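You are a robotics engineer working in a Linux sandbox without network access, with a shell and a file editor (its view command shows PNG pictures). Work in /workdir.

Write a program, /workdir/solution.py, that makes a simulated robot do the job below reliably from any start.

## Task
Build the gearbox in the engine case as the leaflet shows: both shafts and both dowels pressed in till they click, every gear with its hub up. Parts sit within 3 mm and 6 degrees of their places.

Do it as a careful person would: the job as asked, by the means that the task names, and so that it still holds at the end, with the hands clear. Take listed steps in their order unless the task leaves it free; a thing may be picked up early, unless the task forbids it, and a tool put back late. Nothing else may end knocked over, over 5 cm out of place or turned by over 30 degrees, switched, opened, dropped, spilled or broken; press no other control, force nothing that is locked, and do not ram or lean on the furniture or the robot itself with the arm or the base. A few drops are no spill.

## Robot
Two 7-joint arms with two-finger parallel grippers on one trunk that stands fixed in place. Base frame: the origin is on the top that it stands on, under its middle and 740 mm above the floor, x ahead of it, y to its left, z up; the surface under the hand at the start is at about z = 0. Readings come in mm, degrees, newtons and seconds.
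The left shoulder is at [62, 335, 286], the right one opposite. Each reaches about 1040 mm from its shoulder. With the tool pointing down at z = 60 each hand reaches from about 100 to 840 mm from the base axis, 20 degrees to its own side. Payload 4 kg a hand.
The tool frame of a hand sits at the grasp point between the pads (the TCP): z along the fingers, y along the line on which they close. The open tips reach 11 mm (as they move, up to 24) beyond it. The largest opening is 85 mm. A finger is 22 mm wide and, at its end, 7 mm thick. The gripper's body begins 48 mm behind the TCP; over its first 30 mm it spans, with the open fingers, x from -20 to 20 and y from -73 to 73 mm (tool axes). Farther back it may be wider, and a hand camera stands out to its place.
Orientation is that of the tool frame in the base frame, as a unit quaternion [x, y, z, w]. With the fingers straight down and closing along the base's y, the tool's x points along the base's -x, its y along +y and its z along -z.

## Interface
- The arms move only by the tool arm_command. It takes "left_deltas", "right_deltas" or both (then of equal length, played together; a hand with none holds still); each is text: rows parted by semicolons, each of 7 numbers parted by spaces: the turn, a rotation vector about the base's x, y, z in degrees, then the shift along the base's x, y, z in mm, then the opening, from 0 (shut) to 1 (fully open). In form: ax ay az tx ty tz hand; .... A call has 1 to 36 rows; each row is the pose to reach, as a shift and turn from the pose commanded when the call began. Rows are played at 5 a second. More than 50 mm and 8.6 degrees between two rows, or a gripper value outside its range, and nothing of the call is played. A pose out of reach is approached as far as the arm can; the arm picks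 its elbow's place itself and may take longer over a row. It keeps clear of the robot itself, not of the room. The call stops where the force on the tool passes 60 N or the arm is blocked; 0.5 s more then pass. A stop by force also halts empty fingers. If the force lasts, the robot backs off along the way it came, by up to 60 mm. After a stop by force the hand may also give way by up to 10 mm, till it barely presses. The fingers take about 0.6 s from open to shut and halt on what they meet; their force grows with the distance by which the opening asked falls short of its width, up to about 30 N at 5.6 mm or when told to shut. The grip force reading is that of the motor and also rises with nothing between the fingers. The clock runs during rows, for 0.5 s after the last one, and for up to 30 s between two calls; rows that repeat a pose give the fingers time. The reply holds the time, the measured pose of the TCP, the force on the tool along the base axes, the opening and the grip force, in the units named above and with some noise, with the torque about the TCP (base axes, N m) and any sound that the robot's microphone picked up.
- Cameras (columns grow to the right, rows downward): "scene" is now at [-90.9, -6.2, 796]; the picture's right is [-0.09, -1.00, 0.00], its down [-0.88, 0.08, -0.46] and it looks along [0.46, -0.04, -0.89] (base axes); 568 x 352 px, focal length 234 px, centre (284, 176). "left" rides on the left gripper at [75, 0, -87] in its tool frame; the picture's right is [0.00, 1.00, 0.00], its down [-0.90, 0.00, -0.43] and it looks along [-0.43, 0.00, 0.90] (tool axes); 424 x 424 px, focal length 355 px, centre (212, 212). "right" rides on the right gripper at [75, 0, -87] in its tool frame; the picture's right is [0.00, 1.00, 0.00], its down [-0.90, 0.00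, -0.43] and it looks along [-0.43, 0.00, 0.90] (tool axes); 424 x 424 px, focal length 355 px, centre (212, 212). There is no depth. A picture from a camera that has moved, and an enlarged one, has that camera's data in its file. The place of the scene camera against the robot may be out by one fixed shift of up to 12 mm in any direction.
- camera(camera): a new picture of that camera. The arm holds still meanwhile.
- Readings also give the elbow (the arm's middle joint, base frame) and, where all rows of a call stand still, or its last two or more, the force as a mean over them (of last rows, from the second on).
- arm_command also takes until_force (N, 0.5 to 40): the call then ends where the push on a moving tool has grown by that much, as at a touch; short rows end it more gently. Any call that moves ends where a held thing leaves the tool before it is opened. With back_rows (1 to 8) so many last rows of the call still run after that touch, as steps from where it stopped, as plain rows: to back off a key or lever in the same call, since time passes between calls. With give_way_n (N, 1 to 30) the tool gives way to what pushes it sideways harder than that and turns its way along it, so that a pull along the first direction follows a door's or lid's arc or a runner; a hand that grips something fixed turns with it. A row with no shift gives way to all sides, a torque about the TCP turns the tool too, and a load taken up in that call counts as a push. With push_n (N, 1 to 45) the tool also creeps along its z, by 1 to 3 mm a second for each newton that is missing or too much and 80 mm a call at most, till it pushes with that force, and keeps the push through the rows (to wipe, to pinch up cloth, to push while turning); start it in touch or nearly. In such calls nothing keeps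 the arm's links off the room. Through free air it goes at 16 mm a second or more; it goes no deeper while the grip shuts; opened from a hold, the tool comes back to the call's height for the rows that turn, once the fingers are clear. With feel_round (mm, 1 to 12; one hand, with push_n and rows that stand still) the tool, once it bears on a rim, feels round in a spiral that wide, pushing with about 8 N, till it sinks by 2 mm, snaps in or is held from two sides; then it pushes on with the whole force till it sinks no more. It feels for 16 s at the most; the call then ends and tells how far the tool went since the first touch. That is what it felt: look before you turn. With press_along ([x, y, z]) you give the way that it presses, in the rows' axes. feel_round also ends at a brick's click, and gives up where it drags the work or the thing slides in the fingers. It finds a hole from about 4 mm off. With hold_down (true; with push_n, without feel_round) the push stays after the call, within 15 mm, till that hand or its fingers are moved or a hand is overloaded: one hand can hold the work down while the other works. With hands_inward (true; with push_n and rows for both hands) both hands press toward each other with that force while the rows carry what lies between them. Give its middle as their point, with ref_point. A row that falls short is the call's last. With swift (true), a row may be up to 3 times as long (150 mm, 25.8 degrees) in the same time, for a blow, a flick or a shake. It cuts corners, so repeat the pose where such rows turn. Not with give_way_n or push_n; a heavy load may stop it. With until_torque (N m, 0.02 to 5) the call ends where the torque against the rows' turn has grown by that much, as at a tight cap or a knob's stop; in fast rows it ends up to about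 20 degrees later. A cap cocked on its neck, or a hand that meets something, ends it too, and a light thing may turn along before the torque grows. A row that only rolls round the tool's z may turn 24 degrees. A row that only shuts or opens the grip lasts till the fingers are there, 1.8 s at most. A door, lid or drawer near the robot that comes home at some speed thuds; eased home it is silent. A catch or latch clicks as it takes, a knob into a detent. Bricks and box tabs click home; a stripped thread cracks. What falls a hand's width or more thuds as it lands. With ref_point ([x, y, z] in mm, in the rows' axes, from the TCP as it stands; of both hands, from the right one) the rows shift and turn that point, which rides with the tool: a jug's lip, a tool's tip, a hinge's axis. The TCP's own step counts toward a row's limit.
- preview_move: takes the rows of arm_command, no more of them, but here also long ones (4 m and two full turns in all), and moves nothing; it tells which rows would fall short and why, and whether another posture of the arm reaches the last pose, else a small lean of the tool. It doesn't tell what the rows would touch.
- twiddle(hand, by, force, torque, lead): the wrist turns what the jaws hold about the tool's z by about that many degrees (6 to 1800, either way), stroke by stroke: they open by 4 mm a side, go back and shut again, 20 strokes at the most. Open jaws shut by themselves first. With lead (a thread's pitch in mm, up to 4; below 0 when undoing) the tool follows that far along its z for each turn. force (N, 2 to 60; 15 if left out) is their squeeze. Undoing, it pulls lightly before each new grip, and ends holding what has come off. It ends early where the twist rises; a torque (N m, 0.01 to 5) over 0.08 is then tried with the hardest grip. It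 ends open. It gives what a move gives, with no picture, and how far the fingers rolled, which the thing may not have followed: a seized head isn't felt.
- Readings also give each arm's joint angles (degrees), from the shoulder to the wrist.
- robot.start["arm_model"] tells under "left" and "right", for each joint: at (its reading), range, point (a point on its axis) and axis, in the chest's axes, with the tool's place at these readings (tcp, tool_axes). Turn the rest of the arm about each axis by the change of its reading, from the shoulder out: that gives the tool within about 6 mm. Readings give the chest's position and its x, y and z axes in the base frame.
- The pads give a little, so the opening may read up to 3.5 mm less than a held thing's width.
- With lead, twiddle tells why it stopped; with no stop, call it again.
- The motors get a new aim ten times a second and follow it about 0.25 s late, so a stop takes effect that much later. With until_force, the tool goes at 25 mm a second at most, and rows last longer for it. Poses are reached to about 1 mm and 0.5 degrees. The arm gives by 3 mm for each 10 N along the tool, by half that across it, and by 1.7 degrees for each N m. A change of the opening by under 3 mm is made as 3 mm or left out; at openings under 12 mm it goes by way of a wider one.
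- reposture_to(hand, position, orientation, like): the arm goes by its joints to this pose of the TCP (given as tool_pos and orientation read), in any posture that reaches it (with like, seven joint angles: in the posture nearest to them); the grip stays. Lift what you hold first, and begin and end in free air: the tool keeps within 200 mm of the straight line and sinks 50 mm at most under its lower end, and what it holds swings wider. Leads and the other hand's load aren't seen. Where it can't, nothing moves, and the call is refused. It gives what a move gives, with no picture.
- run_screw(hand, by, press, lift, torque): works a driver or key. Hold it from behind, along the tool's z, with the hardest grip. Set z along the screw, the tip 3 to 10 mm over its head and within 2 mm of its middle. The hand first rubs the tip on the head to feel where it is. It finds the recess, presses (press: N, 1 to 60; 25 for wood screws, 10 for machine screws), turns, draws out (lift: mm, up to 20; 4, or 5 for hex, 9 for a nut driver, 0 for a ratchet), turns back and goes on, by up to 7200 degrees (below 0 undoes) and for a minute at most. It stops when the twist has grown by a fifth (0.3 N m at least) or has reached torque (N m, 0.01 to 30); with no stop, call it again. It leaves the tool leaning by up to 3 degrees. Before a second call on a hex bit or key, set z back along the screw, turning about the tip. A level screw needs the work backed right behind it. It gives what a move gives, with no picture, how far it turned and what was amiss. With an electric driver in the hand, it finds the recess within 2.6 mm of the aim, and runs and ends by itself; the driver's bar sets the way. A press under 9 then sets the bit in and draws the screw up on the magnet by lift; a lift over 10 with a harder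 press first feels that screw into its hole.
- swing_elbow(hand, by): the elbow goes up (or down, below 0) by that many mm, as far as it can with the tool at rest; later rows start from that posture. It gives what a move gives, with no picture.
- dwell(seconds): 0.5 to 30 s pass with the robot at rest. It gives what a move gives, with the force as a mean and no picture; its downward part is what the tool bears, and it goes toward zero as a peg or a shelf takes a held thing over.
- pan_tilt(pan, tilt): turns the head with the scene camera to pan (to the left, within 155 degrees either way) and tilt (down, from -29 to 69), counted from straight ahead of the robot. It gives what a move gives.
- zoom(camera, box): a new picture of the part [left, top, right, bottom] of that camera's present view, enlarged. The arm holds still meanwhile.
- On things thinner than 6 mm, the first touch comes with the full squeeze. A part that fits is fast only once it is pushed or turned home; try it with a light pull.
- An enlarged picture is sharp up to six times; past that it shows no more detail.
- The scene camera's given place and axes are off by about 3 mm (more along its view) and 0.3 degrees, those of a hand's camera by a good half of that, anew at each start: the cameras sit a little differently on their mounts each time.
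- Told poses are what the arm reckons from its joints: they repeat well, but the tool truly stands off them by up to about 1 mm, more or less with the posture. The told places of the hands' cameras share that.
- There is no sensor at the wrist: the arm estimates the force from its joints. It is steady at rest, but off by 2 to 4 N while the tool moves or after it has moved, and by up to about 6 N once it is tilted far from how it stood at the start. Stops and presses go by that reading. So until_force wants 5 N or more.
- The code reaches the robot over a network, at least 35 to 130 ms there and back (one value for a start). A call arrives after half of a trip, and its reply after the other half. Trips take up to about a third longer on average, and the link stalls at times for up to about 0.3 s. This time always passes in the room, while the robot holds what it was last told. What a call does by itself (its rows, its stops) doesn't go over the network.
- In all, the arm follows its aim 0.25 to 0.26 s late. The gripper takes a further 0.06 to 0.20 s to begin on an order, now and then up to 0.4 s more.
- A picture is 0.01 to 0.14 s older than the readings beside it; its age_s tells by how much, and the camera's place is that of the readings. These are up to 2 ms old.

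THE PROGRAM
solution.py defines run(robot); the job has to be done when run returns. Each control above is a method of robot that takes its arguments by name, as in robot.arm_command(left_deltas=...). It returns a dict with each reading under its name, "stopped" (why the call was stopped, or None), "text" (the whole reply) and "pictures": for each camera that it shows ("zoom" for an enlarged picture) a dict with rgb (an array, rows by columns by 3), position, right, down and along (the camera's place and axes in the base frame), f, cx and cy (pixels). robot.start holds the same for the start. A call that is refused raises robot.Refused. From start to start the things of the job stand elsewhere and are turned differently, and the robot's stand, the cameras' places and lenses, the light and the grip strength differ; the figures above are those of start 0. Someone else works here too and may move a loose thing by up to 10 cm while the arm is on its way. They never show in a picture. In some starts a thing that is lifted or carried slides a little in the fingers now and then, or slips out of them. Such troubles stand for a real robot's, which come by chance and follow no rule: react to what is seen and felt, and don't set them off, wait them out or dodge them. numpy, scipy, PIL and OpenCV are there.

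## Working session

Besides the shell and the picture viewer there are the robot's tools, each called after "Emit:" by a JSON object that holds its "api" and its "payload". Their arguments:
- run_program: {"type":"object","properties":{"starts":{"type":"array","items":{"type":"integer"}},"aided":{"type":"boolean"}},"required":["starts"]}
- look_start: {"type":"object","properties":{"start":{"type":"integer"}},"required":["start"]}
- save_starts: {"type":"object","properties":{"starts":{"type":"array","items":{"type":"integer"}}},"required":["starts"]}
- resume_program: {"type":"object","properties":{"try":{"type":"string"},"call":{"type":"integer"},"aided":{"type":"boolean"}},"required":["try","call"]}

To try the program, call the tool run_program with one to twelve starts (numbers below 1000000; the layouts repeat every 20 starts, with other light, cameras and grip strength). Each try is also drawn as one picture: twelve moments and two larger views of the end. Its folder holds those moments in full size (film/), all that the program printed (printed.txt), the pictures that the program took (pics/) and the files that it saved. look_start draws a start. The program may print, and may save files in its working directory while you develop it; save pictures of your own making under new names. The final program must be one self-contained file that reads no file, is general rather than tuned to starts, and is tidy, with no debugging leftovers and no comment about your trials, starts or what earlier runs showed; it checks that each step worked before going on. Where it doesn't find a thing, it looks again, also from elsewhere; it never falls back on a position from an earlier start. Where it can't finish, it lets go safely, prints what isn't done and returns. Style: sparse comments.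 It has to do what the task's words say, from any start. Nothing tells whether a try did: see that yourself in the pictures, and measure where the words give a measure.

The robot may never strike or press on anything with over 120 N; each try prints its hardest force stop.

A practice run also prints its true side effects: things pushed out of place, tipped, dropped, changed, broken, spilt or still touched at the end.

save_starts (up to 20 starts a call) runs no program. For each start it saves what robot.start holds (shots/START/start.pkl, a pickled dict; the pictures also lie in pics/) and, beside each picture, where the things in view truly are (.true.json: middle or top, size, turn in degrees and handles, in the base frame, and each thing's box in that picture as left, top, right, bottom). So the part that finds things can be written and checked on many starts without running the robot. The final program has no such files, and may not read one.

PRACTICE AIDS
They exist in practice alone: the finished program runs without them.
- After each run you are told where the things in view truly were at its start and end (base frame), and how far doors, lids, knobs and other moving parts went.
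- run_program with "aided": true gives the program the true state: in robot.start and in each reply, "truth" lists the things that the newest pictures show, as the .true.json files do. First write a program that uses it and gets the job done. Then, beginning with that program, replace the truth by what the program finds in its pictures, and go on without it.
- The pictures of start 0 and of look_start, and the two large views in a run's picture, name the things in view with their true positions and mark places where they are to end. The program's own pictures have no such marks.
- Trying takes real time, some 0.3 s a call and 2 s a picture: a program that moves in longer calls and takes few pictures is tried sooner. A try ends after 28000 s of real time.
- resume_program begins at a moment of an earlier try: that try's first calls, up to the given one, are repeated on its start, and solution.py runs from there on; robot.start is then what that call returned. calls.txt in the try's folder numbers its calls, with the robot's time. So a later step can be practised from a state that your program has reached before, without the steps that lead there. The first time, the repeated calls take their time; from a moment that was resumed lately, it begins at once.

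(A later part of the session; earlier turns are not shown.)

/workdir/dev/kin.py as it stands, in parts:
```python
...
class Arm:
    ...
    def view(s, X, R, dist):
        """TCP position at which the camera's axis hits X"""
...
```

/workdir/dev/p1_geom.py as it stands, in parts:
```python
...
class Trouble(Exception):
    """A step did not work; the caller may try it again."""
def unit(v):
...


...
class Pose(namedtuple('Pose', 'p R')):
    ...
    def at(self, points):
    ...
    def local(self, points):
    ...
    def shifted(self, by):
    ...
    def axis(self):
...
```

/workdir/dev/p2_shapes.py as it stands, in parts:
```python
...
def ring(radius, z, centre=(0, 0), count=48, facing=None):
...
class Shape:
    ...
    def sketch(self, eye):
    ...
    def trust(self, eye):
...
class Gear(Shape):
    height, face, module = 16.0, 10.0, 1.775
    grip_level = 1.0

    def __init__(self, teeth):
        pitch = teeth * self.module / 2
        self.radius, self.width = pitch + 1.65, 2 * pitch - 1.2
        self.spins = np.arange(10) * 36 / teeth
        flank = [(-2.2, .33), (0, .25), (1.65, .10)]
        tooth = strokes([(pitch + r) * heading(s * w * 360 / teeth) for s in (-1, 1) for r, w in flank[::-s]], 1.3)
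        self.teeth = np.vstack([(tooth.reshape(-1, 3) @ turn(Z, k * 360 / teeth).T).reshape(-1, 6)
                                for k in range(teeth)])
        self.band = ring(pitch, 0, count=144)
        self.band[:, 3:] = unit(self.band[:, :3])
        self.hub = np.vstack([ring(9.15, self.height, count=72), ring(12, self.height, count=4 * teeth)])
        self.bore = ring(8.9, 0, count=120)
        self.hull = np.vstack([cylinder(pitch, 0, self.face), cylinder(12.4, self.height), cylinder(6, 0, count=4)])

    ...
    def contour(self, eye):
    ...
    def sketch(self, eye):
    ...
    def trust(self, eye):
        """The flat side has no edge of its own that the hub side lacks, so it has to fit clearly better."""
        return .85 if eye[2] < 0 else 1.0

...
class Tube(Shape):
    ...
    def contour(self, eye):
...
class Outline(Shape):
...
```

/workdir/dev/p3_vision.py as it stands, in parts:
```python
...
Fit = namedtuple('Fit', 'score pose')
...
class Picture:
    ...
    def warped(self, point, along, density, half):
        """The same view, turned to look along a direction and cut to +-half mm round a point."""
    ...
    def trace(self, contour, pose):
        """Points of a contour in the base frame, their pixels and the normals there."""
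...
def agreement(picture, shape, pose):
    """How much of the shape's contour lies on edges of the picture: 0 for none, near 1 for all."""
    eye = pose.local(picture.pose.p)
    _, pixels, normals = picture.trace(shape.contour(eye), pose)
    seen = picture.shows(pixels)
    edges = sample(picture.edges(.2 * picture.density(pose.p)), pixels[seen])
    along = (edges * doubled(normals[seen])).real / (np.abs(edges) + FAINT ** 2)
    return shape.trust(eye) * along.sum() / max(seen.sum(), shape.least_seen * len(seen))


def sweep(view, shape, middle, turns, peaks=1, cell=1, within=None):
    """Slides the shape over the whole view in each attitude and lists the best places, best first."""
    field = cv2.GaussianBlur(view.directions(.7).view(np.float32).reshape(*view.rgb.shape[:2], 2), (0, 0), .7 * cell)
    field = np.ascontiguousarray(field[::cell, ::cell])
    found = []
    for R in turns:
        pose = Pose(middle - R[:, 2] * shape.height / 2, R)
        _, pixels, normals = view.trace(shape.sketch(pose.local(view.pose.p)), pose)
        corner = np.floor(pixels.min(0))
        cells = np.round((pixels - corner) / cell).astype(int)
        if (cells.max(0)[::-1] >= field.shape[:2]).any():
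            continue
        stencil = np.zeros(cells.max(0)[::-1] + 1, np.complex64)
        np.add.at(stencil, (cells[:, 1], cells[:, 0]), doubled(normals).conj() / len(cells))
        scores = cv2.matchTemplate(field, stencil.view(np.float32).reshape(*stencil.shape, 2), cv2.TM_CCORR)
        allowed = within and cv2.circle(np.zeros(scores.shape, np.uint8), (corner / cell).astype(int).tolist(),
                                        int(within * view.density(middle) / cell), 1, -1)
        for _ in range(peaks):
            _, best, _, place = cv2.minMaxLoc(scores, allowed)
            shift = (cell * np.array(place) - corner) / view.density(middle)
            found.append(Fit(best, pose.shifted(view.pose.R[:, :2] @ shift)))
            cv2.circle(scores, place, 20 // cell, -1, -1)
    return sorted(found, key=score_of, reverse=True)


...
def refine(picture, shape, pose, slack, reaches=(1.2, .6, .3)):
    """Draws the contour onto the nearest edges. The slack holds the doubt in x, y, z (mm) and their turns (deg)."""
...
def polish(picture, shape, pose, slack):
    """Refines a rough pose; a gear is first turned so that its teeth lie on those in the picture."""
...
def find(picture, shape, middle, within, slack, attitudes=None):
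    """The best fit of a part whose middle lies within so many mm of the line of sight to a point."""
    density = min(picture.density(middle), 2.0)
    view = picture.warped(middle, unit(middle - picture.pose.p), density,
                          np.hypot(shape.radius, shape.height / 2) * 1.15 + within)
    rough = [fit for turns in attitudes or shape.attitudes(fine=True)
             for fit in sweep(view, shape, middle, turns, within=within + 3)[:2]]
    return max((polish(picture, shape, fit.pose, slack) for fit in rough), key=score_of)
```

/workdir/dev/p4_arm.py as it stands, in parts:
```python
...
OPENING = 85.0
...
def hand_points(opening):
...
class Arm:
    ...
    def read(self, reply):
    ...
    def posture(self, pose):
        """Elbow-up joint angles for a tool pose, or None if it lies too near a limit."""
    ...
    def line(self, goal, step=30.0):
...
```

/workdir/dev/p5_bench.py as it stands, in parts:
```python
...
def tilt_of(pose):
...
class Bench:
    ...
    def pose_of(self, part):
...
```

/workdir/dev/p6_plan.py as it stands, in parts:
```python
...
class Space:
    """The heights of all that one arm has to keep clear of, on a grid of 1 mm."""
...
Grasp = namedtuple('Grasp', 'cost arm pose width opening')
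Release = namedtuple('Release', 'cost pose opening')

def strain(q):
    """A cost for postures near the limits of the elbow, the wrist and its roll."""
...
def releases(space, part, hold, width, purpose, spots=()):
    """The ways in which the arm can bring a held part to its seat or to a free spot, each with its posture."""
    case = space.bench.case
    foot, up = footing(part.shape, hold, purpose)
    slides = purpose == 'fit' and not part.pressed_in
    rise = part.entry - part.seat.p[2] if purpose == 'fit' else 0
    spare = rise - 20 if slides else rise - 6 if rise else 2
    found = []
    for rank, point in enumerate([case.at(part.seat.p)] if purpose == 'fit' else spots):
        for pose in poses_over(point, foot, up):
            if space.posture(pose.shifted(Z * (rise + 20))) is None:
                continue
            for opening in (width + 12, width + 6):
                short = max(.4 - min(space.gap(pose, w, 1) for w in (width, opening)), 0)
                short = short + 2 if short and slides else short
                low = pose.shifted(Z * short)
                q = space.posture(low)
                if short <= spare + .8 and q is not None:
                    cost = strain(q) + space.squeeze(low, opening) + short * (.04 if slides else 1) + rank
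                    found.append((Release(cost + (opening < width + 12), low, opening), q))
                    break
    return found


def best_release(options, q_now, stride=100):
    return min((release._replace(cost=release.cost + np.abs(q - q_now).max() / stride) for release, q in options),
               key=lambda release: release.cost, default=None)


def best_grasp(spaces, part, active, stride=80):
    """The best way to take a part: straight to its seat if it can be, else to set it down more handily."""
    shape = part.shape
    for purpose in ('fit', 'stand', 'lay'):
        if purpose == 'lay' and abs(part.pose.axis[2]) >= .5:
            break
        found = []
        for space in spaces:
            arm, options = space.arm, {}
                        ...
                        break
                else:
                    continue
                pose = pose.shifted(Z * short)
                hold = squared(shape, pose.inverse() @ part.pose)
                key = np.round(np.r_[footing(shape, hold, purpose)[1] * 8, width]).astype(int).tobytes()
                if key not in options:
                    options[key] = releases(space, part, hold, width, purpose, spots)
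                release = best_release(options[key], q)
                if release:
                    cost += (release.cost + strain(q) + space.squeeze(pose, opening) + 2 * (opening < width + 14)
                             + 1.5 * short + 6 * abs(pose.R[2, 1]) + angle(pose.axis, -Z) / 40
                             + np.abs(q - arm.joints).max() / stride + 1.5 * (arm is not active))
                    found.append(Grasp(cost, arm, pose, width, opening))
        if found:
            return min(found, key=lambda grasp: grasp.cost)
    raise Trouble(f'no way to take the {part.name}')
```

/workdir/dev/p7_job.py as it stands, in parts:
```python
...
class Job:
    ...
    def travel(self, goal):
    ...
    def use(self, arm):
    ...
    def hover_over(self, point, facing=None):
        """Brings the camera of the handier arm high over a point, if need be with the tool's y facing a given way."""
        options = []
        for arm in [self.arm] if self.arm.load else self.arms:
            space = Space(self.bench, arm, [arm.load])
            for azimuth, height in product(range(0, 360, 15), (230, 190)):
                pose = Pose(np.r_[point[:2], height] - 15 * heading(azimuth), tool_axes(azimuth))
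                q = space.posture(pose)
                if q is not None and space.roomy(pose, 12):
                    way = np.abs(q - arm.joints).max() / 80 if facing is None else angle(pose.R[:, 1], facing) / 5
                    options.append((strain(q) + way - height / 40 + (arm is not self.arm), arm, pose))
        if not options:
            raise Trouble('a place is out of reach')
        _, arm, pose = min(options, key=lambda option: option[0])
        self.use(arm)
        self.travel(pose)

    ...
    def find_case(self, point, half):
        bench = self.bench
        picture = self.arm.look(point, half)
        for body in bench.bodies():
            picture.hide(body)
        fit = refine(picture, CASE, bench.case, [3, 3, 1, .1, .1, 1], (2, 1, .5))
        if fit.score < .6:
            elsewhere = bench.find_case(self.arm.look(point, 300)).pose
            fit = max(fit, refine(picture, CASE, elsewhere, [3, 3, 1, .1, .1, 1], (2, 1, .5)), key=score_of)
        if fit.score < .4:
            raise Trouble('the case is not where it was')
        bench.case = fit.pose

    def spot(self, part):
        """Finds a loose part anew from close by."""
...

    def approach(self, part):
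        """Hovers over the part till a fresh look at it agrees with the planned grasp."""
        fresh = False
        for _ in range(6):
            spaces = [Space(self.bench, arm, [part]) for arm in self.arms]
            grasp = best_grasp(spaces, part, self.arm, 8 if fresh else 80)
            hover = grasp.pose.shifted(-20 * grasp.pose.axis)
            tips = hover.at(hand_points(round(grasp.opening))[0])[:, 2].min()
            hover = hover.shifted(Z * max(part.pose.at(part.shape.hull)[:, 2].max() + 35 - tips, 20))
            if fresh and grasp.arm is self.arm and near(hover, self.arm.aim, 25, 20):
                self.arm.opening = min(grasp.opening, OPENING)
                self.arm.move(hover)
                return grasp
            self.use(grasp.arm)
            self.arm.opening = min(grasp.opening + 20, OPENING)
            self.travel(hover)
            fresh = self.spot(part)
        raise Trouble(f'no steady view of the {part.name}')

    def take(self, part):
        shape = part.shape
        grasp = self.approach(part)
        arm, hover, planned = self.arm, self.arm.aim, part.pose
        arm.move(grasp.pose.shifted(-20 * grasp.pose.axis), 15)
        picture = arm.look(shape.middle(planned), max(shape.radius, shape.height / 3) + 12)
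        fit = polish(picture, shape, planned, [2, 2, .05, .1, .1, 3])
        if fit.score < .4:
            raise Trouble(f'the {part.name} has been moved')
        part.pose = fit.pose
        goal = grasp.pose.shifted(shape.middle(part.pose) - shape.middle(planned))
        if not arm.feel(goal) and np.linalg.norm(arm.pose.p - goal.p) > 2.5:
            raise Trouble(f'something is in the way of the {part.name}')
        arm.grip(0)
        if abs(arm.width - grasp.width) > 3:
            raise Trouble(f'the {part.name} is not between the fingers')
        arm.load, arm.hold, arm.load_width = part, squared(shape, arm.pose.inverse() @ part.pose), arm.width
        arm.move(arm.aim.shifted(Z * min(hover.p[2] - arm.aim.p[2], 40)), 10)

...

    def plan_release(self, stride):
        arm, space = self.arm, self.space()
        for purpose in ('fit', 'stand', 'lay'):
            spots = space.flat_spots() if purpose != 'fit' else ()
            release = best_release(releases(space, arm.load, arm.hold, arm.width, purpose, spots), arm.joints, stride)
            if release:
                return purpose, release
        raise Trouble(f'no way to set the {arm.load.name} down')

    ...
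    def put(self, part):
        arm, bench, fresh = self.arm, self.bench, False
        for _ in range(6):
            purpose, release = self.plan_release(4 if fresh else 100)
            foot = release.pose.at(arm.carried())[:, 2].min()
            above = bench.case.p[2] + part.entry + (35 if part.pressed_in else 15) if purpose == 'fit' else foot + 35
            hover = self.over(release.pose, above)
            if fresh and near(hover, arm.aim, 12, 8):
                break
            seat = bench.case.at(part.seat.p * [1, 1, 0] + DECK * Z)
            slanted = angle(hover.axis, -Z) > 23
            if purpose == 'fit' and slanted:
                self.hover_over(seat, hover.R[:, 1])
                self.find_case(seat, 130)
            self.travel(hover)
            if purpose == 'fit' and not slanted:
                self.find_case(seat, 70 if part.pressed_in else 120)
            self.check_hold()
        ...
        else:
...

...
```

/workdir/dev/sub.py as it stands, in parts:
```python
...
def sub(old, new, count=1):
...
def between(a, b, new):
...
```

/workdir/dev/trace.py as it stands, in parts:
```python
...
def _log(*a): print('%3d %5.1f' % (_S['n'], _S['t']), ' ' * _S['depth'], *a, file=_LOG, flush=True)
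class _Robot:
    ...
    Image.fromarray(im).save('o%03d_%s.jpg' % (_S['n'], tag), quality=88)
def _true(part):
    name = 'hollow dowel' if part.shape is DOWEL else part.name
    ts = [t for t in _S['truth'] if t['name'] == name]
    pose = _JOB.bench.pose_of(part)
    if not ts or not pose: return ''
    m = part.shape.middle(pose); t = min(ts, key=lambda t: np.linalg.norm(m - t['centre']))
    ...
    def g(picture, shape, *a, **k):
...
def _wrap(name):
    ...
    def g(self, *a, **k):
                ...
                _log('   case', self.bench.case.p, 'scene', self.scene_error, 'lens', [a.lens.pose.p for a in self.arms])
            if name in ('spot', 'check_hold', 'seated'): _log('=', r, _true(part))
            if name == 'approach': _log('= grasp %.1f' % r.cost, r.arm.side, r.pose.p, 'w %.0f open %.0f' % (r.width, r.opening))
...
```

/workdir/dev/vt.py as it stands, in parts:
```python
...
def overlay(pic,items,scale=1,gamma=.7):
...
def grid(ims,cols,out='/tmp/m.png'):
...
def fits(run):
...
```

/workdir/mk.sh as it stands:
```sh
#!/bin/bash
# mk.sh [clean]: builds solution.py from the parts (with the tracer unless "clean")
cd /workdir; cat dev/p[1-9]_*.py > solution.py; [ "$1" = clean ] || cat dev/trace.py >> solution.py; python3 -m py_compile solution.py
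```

```bash
cd /workdir; cat > /tmp/b.py <<'EOF'
exec(open('/workdir/dev/vt.py').read())
F=fits('016'); seen=set(); ims=[]
for d in F:
    sh=d['shape']
    if not isinstance(sh,Gear) or d['where'] not in('spot','take') or d['n'] in seen or tilt_of(d['fit'].pose)>3 or d['n']>190: continue
    if d['where']=='spot' and d['fn']!='refine': continue
    seen.add(d['n']); p=d['pic']; pose=d['fit'].pose
    fix=[2,2,.001,.001,.001,3]; free=[2,2,10,.001,.001,3]
    out=[]
    for rows in (sh.teeth+[0,0,10,0,0,0],ring(9.15,16),ring(12,16)):
        o=Outline(rows); f=refine(p,o,pose,fix,(.5,.3,.2)); g=refine(p,o,f.pose,free,(.5,.3,.2,.2))
        out.append('%.2f dx %5.2f | dz %5.2f'%(f.score,(f.pose.p-pose.p)@d['tool'].R[:,0],g.pose.p[2]-12))
    print(d['n'],d['side'][0],len(sh.teeth),'r%.0f'%sh.radius,'  '.join(out))
    if d['n'] in (98,143,164,182):
        v=p.warped(pose.at(10*Z),-Z,14,sh.radius+3); ims.append(overlay(v,[(sh,pose)],1,.7))
grid(ims,2)
EOF
python3 /tmp/b.py
```

```text
95 l 270 r28 0.93 dx -0.01 | dz -1.72  0.91 dx  0.04 | dz -5.60  0.64 dx -0.05 | dz  1.05
98 l 270 r28 0.87 dx -0.00 | dz -1.57  0.86 dx  0.01 | dz -5.03  0.69 dx -0.06 | dz -0.14
114 l 153 r17 0.63 dx  0.01 | dz -1.47  0.97 dx  0.04 | dz -0.47  0.84 dx -0.10 | dz -0.60
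117 l 153 r17 0.47 dx -0.02 | dz -1.18  0.91 dx  0.03 | dz -0.34  0.77 dx -0.04 | dz -0.65
140 l 234 r25 0.92 dx  0.02 | dz -1.54  0.97 dx  0.01 | dz -5.11  0.77 dx -0.05 | dz  0.41
143 l 234 r25 0.90 dx  0.01 | dz -1.46  0.97 dx  0.02 | dz -1.85  0.77 dx -0.06 | dz -0.29
161 r 189 r20 0.80 dx -0.08 | dz -1.47  0.81 dx  0.02 | dz -1.30  0.69 dx  0.47 | dz  0.84
164 r 189 r20 0.74 dx -0.04 | dz -1.13  0.88 dx -0.05 | dz -1.86  0.73 dx  0.40 | dz  1.17
179 r 198 r21 0.95 dx -0.01 | dz -1.25  0.87 dx  0.01 | dz -6.28  0.66 dx  0.04 | dz -1.87
182 r 198 r21 0.93 dx -0.01 | dz -1.07  0.89 dx  0.00 | dz -4.88  0.66 dx -0.01 | dz -0.38
```

View /tmp/m.png

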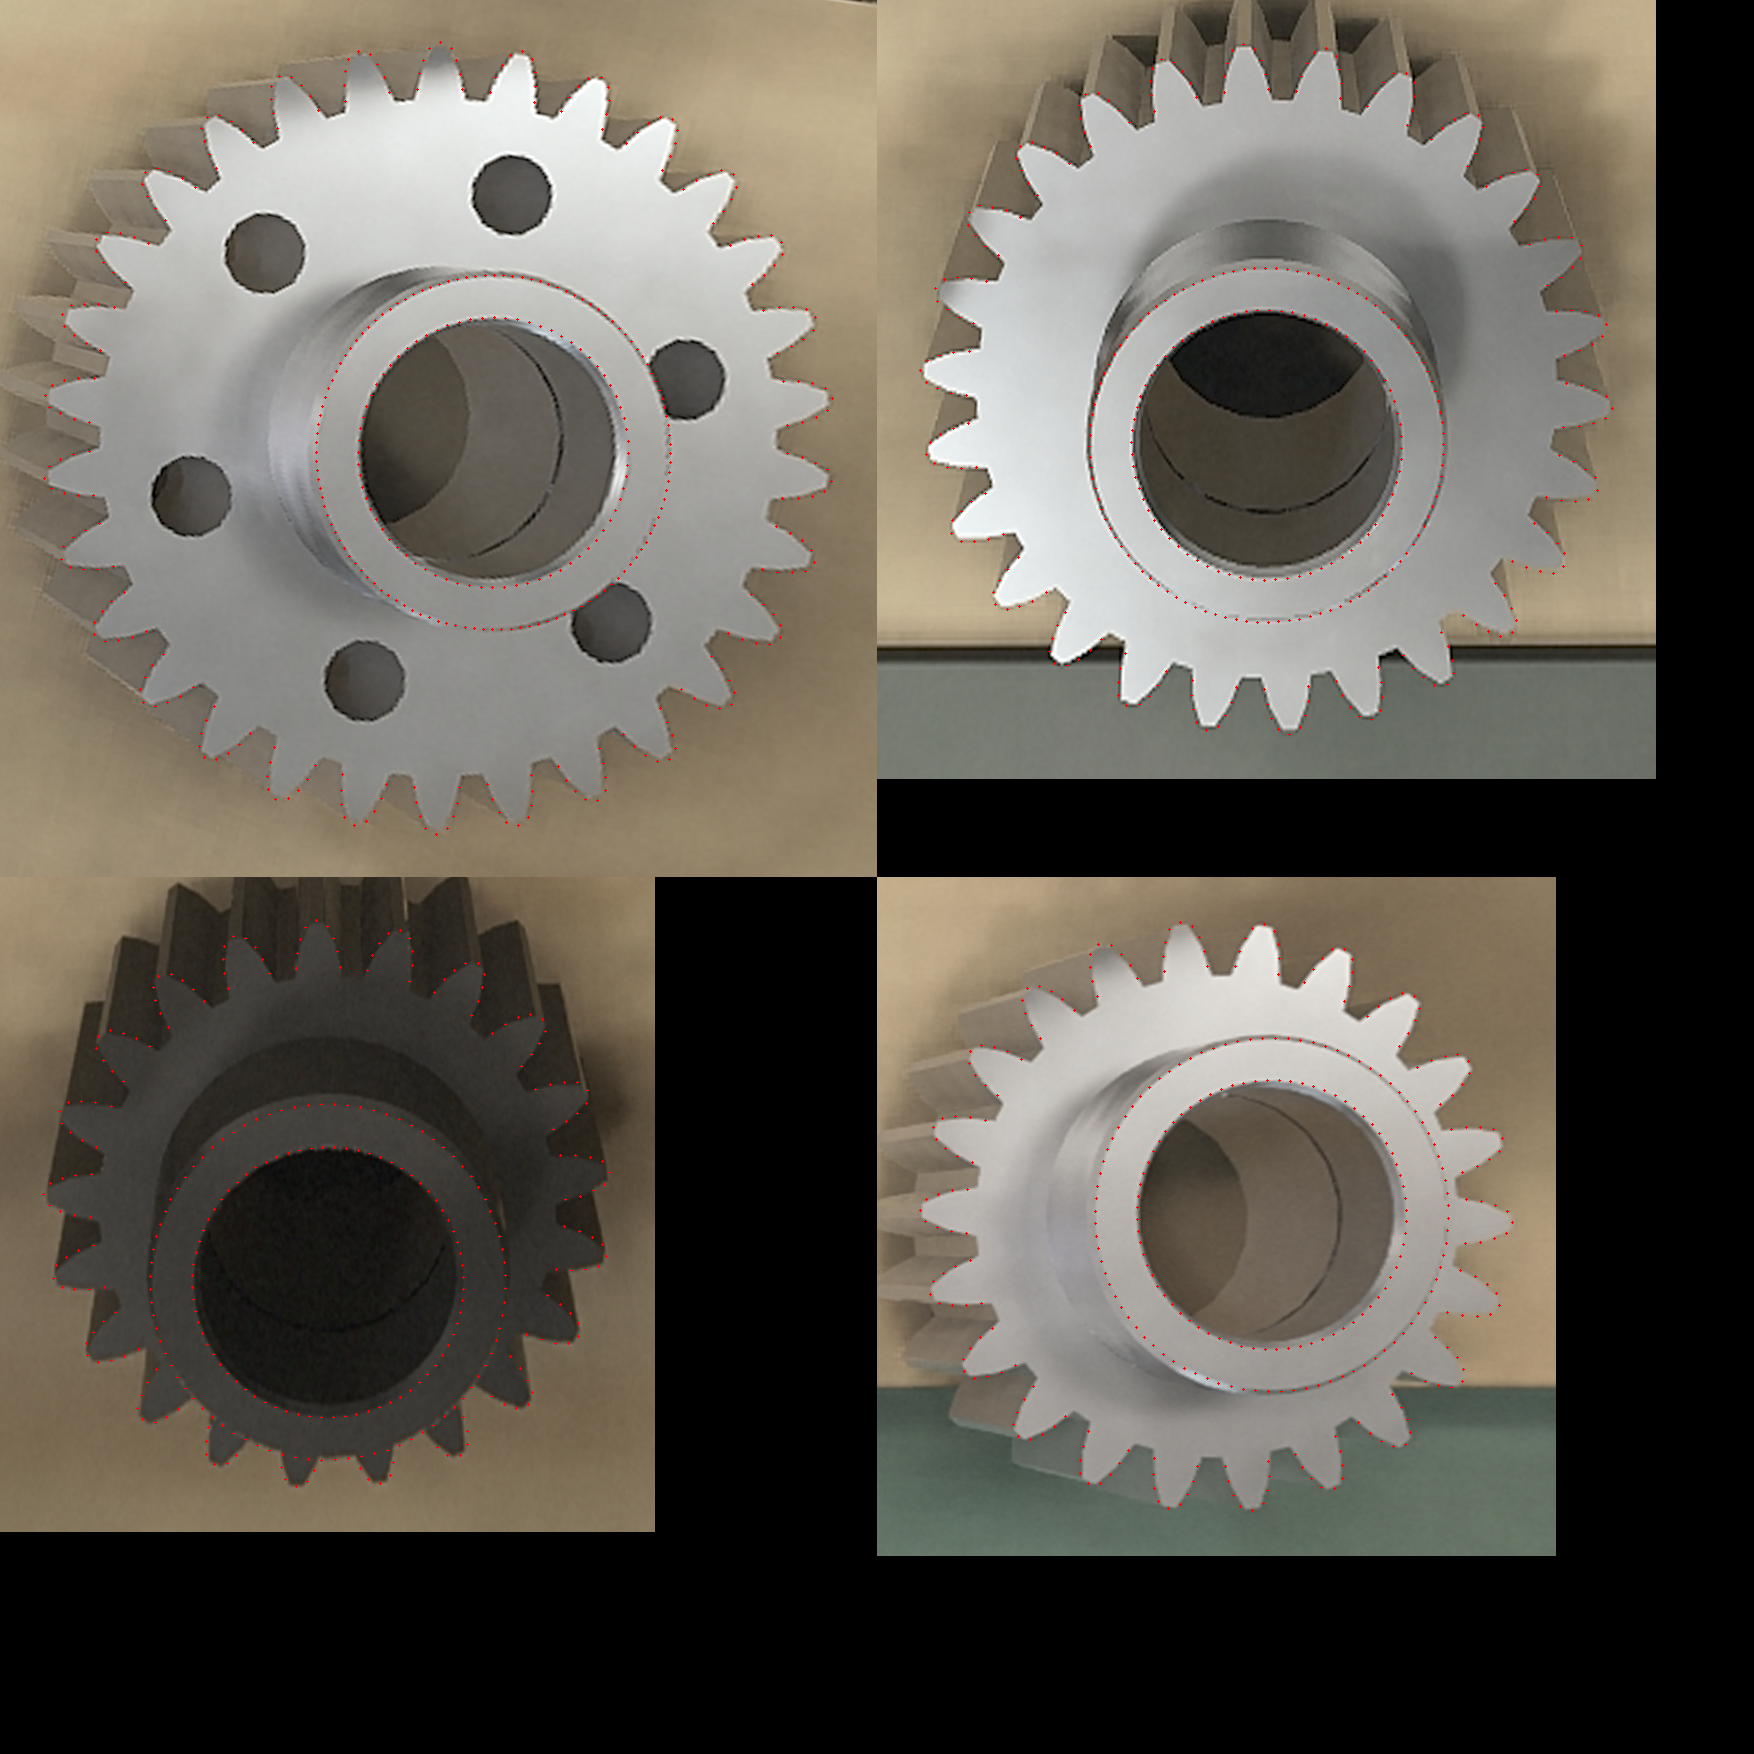

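```bash
cd /workdir; python3 - <<'EOF'
exec(open('/workdir/dev/sub.py').read())
sub("16.0, 10.0, 1.775","16.0, 10.0, 1.75")
sub("pitch + 1.65, 2 * pitch - 1.2","pitch + 1.75, 2 * pitch - .6")
sub("flank = [(-2.2, .33), (0, .25), (1.65, .10)]","flank = [(-2.1, .33), (.05, .25), (1.75, .10)]")
sub("ring(9.15, self.height, count=72)","ring(9.05, self.height, count=72)")
sub('''        """The flat side has no edge of its own that the hub side lacks, so it has to fit clearly better."""
        return .85 if eye[2] < 0 else 1.0''','''        """The flat side has no edge that the hub side lacks, and seen edge-on a gear fits any line."""
        return (.85 if eye[2] < 0 else 1.0) * np.clip(abs(unit(eye)[2]) / .45, .4, 1)''')
sub('''    eye = pose.local(picture.pose.p)
    _, pixels, normals = picture.trace(shape.contour(eye), pose)
''','''    _, pixels, normals = picture.trace(shape.contour(pose.local(picture.pose.p)), pose)
''')
sub("return shape.trust(eye) * along.sum()","return along.sum()")
sub('''    return max((polish(picture, shape, fit.pose, slack) for fit in rough), key=score_of)''',
'''    fits = [polish(picture, shape, fit.pose, slack) for fit in rough]
    return max((Fit(score * shape.trust(pose.local(picture.pose.p)), pose) for score, pose in fits), key=score_of)''')
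sub('''        pose = Pose(middle - R[:, 2] * shape.height / 2, R)
        _, pixels, normals = view.trace(shape.sketch(pose.local(view.pose.p)), pose)''','''        pose = Pose(middle - R[:, 2] * shape.height / 2, R)
        eye = pose.local(view.pose.p)
        _, pixels, normals = view.trace(shape.sketch(eye), pose)''')
sub("found.append(Fit(best, pose.shifted(","found.append(Fit(best * shape.trust(eye), pose.shifted(")
between('def best_release(','def best_grasp','''def detour(arm, pose, q, kept):
    """A cost for the way to a pose, and for giving up the axes that were chosen before."""
    changed = kept is not None and Rotation.from_matrix(pose.R @ kept.T).magnitude() > np.radians(9)
    return np.abs(q - arm.joints).max() / 90 + 5 * changed


''')
sub("def best_grasp(spaces, part, active, stride=80):","def best_grasp(spaces, part, active, kept=None):")
sub("release = best_release(options[key], q)\n                if release:\n                    cost += (release.cost + strain(q)",
    "if options[key]:\n                    cost += min(release.cost + np.abs(release.q - q).max() / 100 for release in options[key])\n                    cost += (strain(q)")
sub("+ np.abs(q - arm.joints).max() / stride + 1.5","+ detour(arm, pose, q, kept) + 1.5")
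sub("Release = namedtuple('Release', 'cost pose opening')","Release = namedtuple('Release', 'cost pose opening q')")
sub("found.append((Release(cost + (opening < width + 12), low, opening), q))","found.append(Release(cost + (opening < width + 12), low, opening, q))")
sub("to its seat or to a free spot, each with its posture.","to its seat or to a free spot.")
sub("def plan_release(self, stride):","def plan_release(self, kept):")
sub('''            release = best_release(releases(space, arm.load, arm.hold, arm.width, purpose, spots), arm.joints, stride)
            if release:
                return purpose, release
''','''            options = releases(space, arm.load, arm.hold, arm.width, purpose, spots)
            if options:
                return purpose, min(options, key=lambda way: way.cost + 1.5 * detour(arm, way.pose, way.q, kept))
''')
sub("self.plan_release(4 if fresh else 100)","self.plan_release(arm.aim.R if fresh else None)")
sub("for arm in [self.arm] if self.arm.load else self.arms:","for arm in self.arms if facing is None and not self.arm.load else [self.arm]:")
between('    def approach(self, part):','    def take(self','''    def approach(self, part):
        """Hovers over the part till the arm that is to take it has had a fresh look at it."""
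        fresh, kept = False, None
        for _ in range(5):
            middle = part.shape.middle(part.pose)
            grasp = best_grasp([Space(self.bench, arm, [part]) for arm in self.arms], part, self.arm, kept)
            if not grasp and fresh:
                break
            if not grasp:
                self.hover_over(middle)
                fresh = self.spot(part)
                continue
            hover = grasp.pose.shifted(-20 * grasp.pose.axis)
            tips = hover.at(hand_points(round(grasp.opening))[0])[:, 2].min()
            hover = hover.shifted(Z * max(part.pose.at(part.shape.hull)[:, 2].max() + 35 - tips, 20))
            if fresh and grasp.arm is self.arm:
                self.arm.opening = min(grasp.opening, OPENING)
                self.travel(hover)
                return grasp
            self.use(grasp.arm)
            self.arm.opening = min(grasp.opening + 20, OPENING)
            up = part.pose.axis if abs(part.pose.axis[2]) > .6 else Z
            if abs(unit(hover.at(self.arm.lens.pose.p) - middle) @ up) < .7:
                self.hover_over(middle, hover.R[:, 1])
            else:
                self.travel(hover)
            fresh, kept = self.spot(part), grasp.pose.R
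        raise Trouble(f'no way to take the {part.name}')

''')
sub('''            return min(found, key=lambda grasp: grasp.cost)
    raise Trouble(f'no way to take the {part.name}')''','''            return min(found, key=lambda grasp: grasp.cost)
    return None''')
sub("fit = polish(picture, shape, planned, [2, 2, .05, .1, .1, 3])","fit = polish(picture, shape, planned, [2, 2, .1, .1, .1, 3])")
sub('''        if fit.score < .4:
            raise Trouble(f'the {part.name} has been moved')''','''        if fit.score < .35:
            raise Trouble(f'the {part.name} has been moved')''')
sub("def _true(part):","def _true(part, seat=False):")
sub("    pose = _JOB.bench.pose_of(part)\n","    pose = _JOB.bench.case @ part.seat if seat else _JOB.bench.pose_of(part)\n")
sub("_log('=', r, _true(part))","_log('=', r, _true(part, name == 'seated'))")
EOF
./mk.sh; sed -i 's/ring(9.15,16)/ring(9.05,16)/' /tmp/b.py; python3 /tmp/b.py
```

```text
95 l 270 r28 0.95 dx  0.01 | dz -0.26  0.96 dx  0.17 | dz -4.17  0.64 dx -0.05 | dz  1.05
98 l 270 r28 0.94 dx  0.02 | dz -0.39  0.87 dx  0.06 | dz -3.90  0.69 dx -0.06 | dz -0.14
114 l 153 r17 0.64 dx  0.00 | dz -0.47  0.97 dx  0.11 | dz  0.96  0.84 dx -0.10 | dz -0.60
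117 l 153 r17 0.48 dx -0.03 | dz -0.37  0.90 dx  0.08 | dz -1.85  0.77 dx -0.04 | dz -0.65
140 l 234 r24 0.95 dx  0.04 | dz -0.15  0.98 dx  0.09 | dz -3.74  0.77 dx -0.05 | dz  0.41
143 l 234 r24 0.95 dx  0.04 | dz -0.33  0.98 dx  0.02 | dz -2.09  0.77 dx -0.06 | dz -0.29
161 r 189 r20 0.82 dx -0.09 | dz -0.43  0.81 dx  0.05 | dz -0.29  0.69 dx  0.47 | dz  0.84
164 r 189 r20 0.76 dx -0.04 | dz -0.29  0.89 dx -0.01 | dz -1.50  0.73 dx  0.40 | dz  1.17
179 r 198 r21 0.96 dx  0.00 | dz  0.02  0.92 dx  0.10 | dz -4.84  0.66 dx  0.04 | dz -1.87
182 r 198 r21 0.95 dx -0.00 | dz -0.02  0.89 dx  0.05 | dz -3.91  0.66 dx -0.01 | dz -0.38
```

Emit:
{"api": "run_program", "payload": {"starts": [0], "aided": true}}

```text
start 0: the program ran to its end; ended at 187 s after 118 calls; force stops 0; side effects: none; picture: runs/017_start0/film.png
truly, at the start (base frame, mm): largest silver gear middle [201.0, 300.0, 15.0], turned 144.0 degrees; small black gear middle [457.0, -138.0, 20.0], turned -168.0 degrees; large silver gear middle [341.0, 234.0, 20.0], turned -17.0 degrees; middle black gear middle [275.0, -330.0, 20.0], turned -90.0 degrees; small silver gear middle [441.0, 57.0, 20.0], turned 95.0 degrees; large black gear middle [200.0, -289.0, 14.0], turned -86.0 degrees; smallest silver gear middle [233.0, 156.0, 20.0], turned 115.0 degrees; bronze bush middle [297.0, -425.0, 6.0], turned 160.0 degrees; black main shaft middle [440.0, -230.0, 71.0], turned -90.0 degrees; silver countershaft middle [440.0, -290.0, 71.0], turned -90.0 degrees; hollow dowel middle [500.0, 59.0, 5.0], turned 135.0 degrees; hollow dowel middle [420.0, -115.0, 17.0], turned -4.0 degrees; left engine case middle [321.0, -40.0, 27.0], turned -90.0 degrees; gearbox parts board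 middle [350.0, -40.0, 15.0], turned -90.0 degrees; gearbox leaflet middle [625.0, -40.0, 133.0], turned -90.0 degrees
truly, at the end (base frame, mm): largest silver gear middle [325.0, -103.0, 44.0], turned -125.0 degrees; small black gear middle [457.0, -138.0, 20.0], turned -168.0 degrees; large silver gear middle [341.0, 234.0, 20.0], turned -17.0 degrees; middle black gear middle [275.0, -330.0, 20.0], turned -90.0 degrees; small silver gear middle [441.0, 57.0, 20.0], turned 95.0 degrees; large black gear middle [200.0, -289.0, 14.0], turned -86.0 degrees; smallest silver gear middle [233.0, 156.0, 20.0], turned 115.0 degrees; bronze bush middle [297.0, -425.0, 6.0], turned 160.0 degrees; black main shaft middle [325.0, -62.0, 75.0], turned -31.0 degrees; silver countershaft middle [325.0, -103.0, 75.0], turned -76.0 degrees; hollow dowel middle [500.0, 59.0, 5.0], turned 135.0 degrees; hollow dowel middle [420.0, -115.0, 17.0], turned -4.0 degrees; left engine case middle [321.0, -40.0, 27.0], turned -90.0 degrees; gearbox parts board middle [350.0, -40.0, 15.0], turned -90.0 degrees; gearbox leaflet middle [625.0, -40.0, 133.0], turned -90.0 degrees
ise SystemError('too many troubles')
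                                           ^^^^^^^^^^^^^^^^^^^^^^^^^^^^^^^^^^^^^^
SystemError: too many troubles

fitted 2, 118 calls, sim 186 s, real 113 s ['69:the largest silver gear slipped out', '103:the largest silver gear is not at its seat', '118:the largest silver gear is not where it was']
```

```bash
cd /workdir && wc -l dev/p*.py && cat mk.sh lg.sh
```

```text
   73 dev/p1_geom.py
  216 dev/p2_shapes.py
  187 dev/p3_vision.py
  186 dev/p4_arm.py
  186 dev/p5_bench.py
  234 dev/p6_plan.py
  354 dev/p7_job.py
 1436 total
#!/bin/bash
# mk.sh [clean]: builds solution.py from the parts (with the tracer unless "clean")
cd /workdir; cat dev/p[1-9]_*.py > solution.py; [ "$1" = clean ] || cat dev/trace.py >> solution.py; python3 -m py_compile solution.py
#!/bin/bash
# lg.sh RUNGLOB FROM TO : log lines for calls FROM..TO without the bookkeeping lines
cat /workdir/runs/$1*/log.txt | awk -v a=$2 -v b=$3 '$1+0>=a && $1+0<=b' | grep -v -E "> (travel|plan_release|approach|find_case|check_hold|spot|take|put|park|hover_over|seated)|^ *(File|return|r = f|~|\^|raise|self\.|During|Trace)" | sed -E 's/ +/ /g; s/\(right hand\)|\(left hand\)//; s/until_force/uf/; s/stopped in row/row/' | cut -c1-${4:-200}
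```

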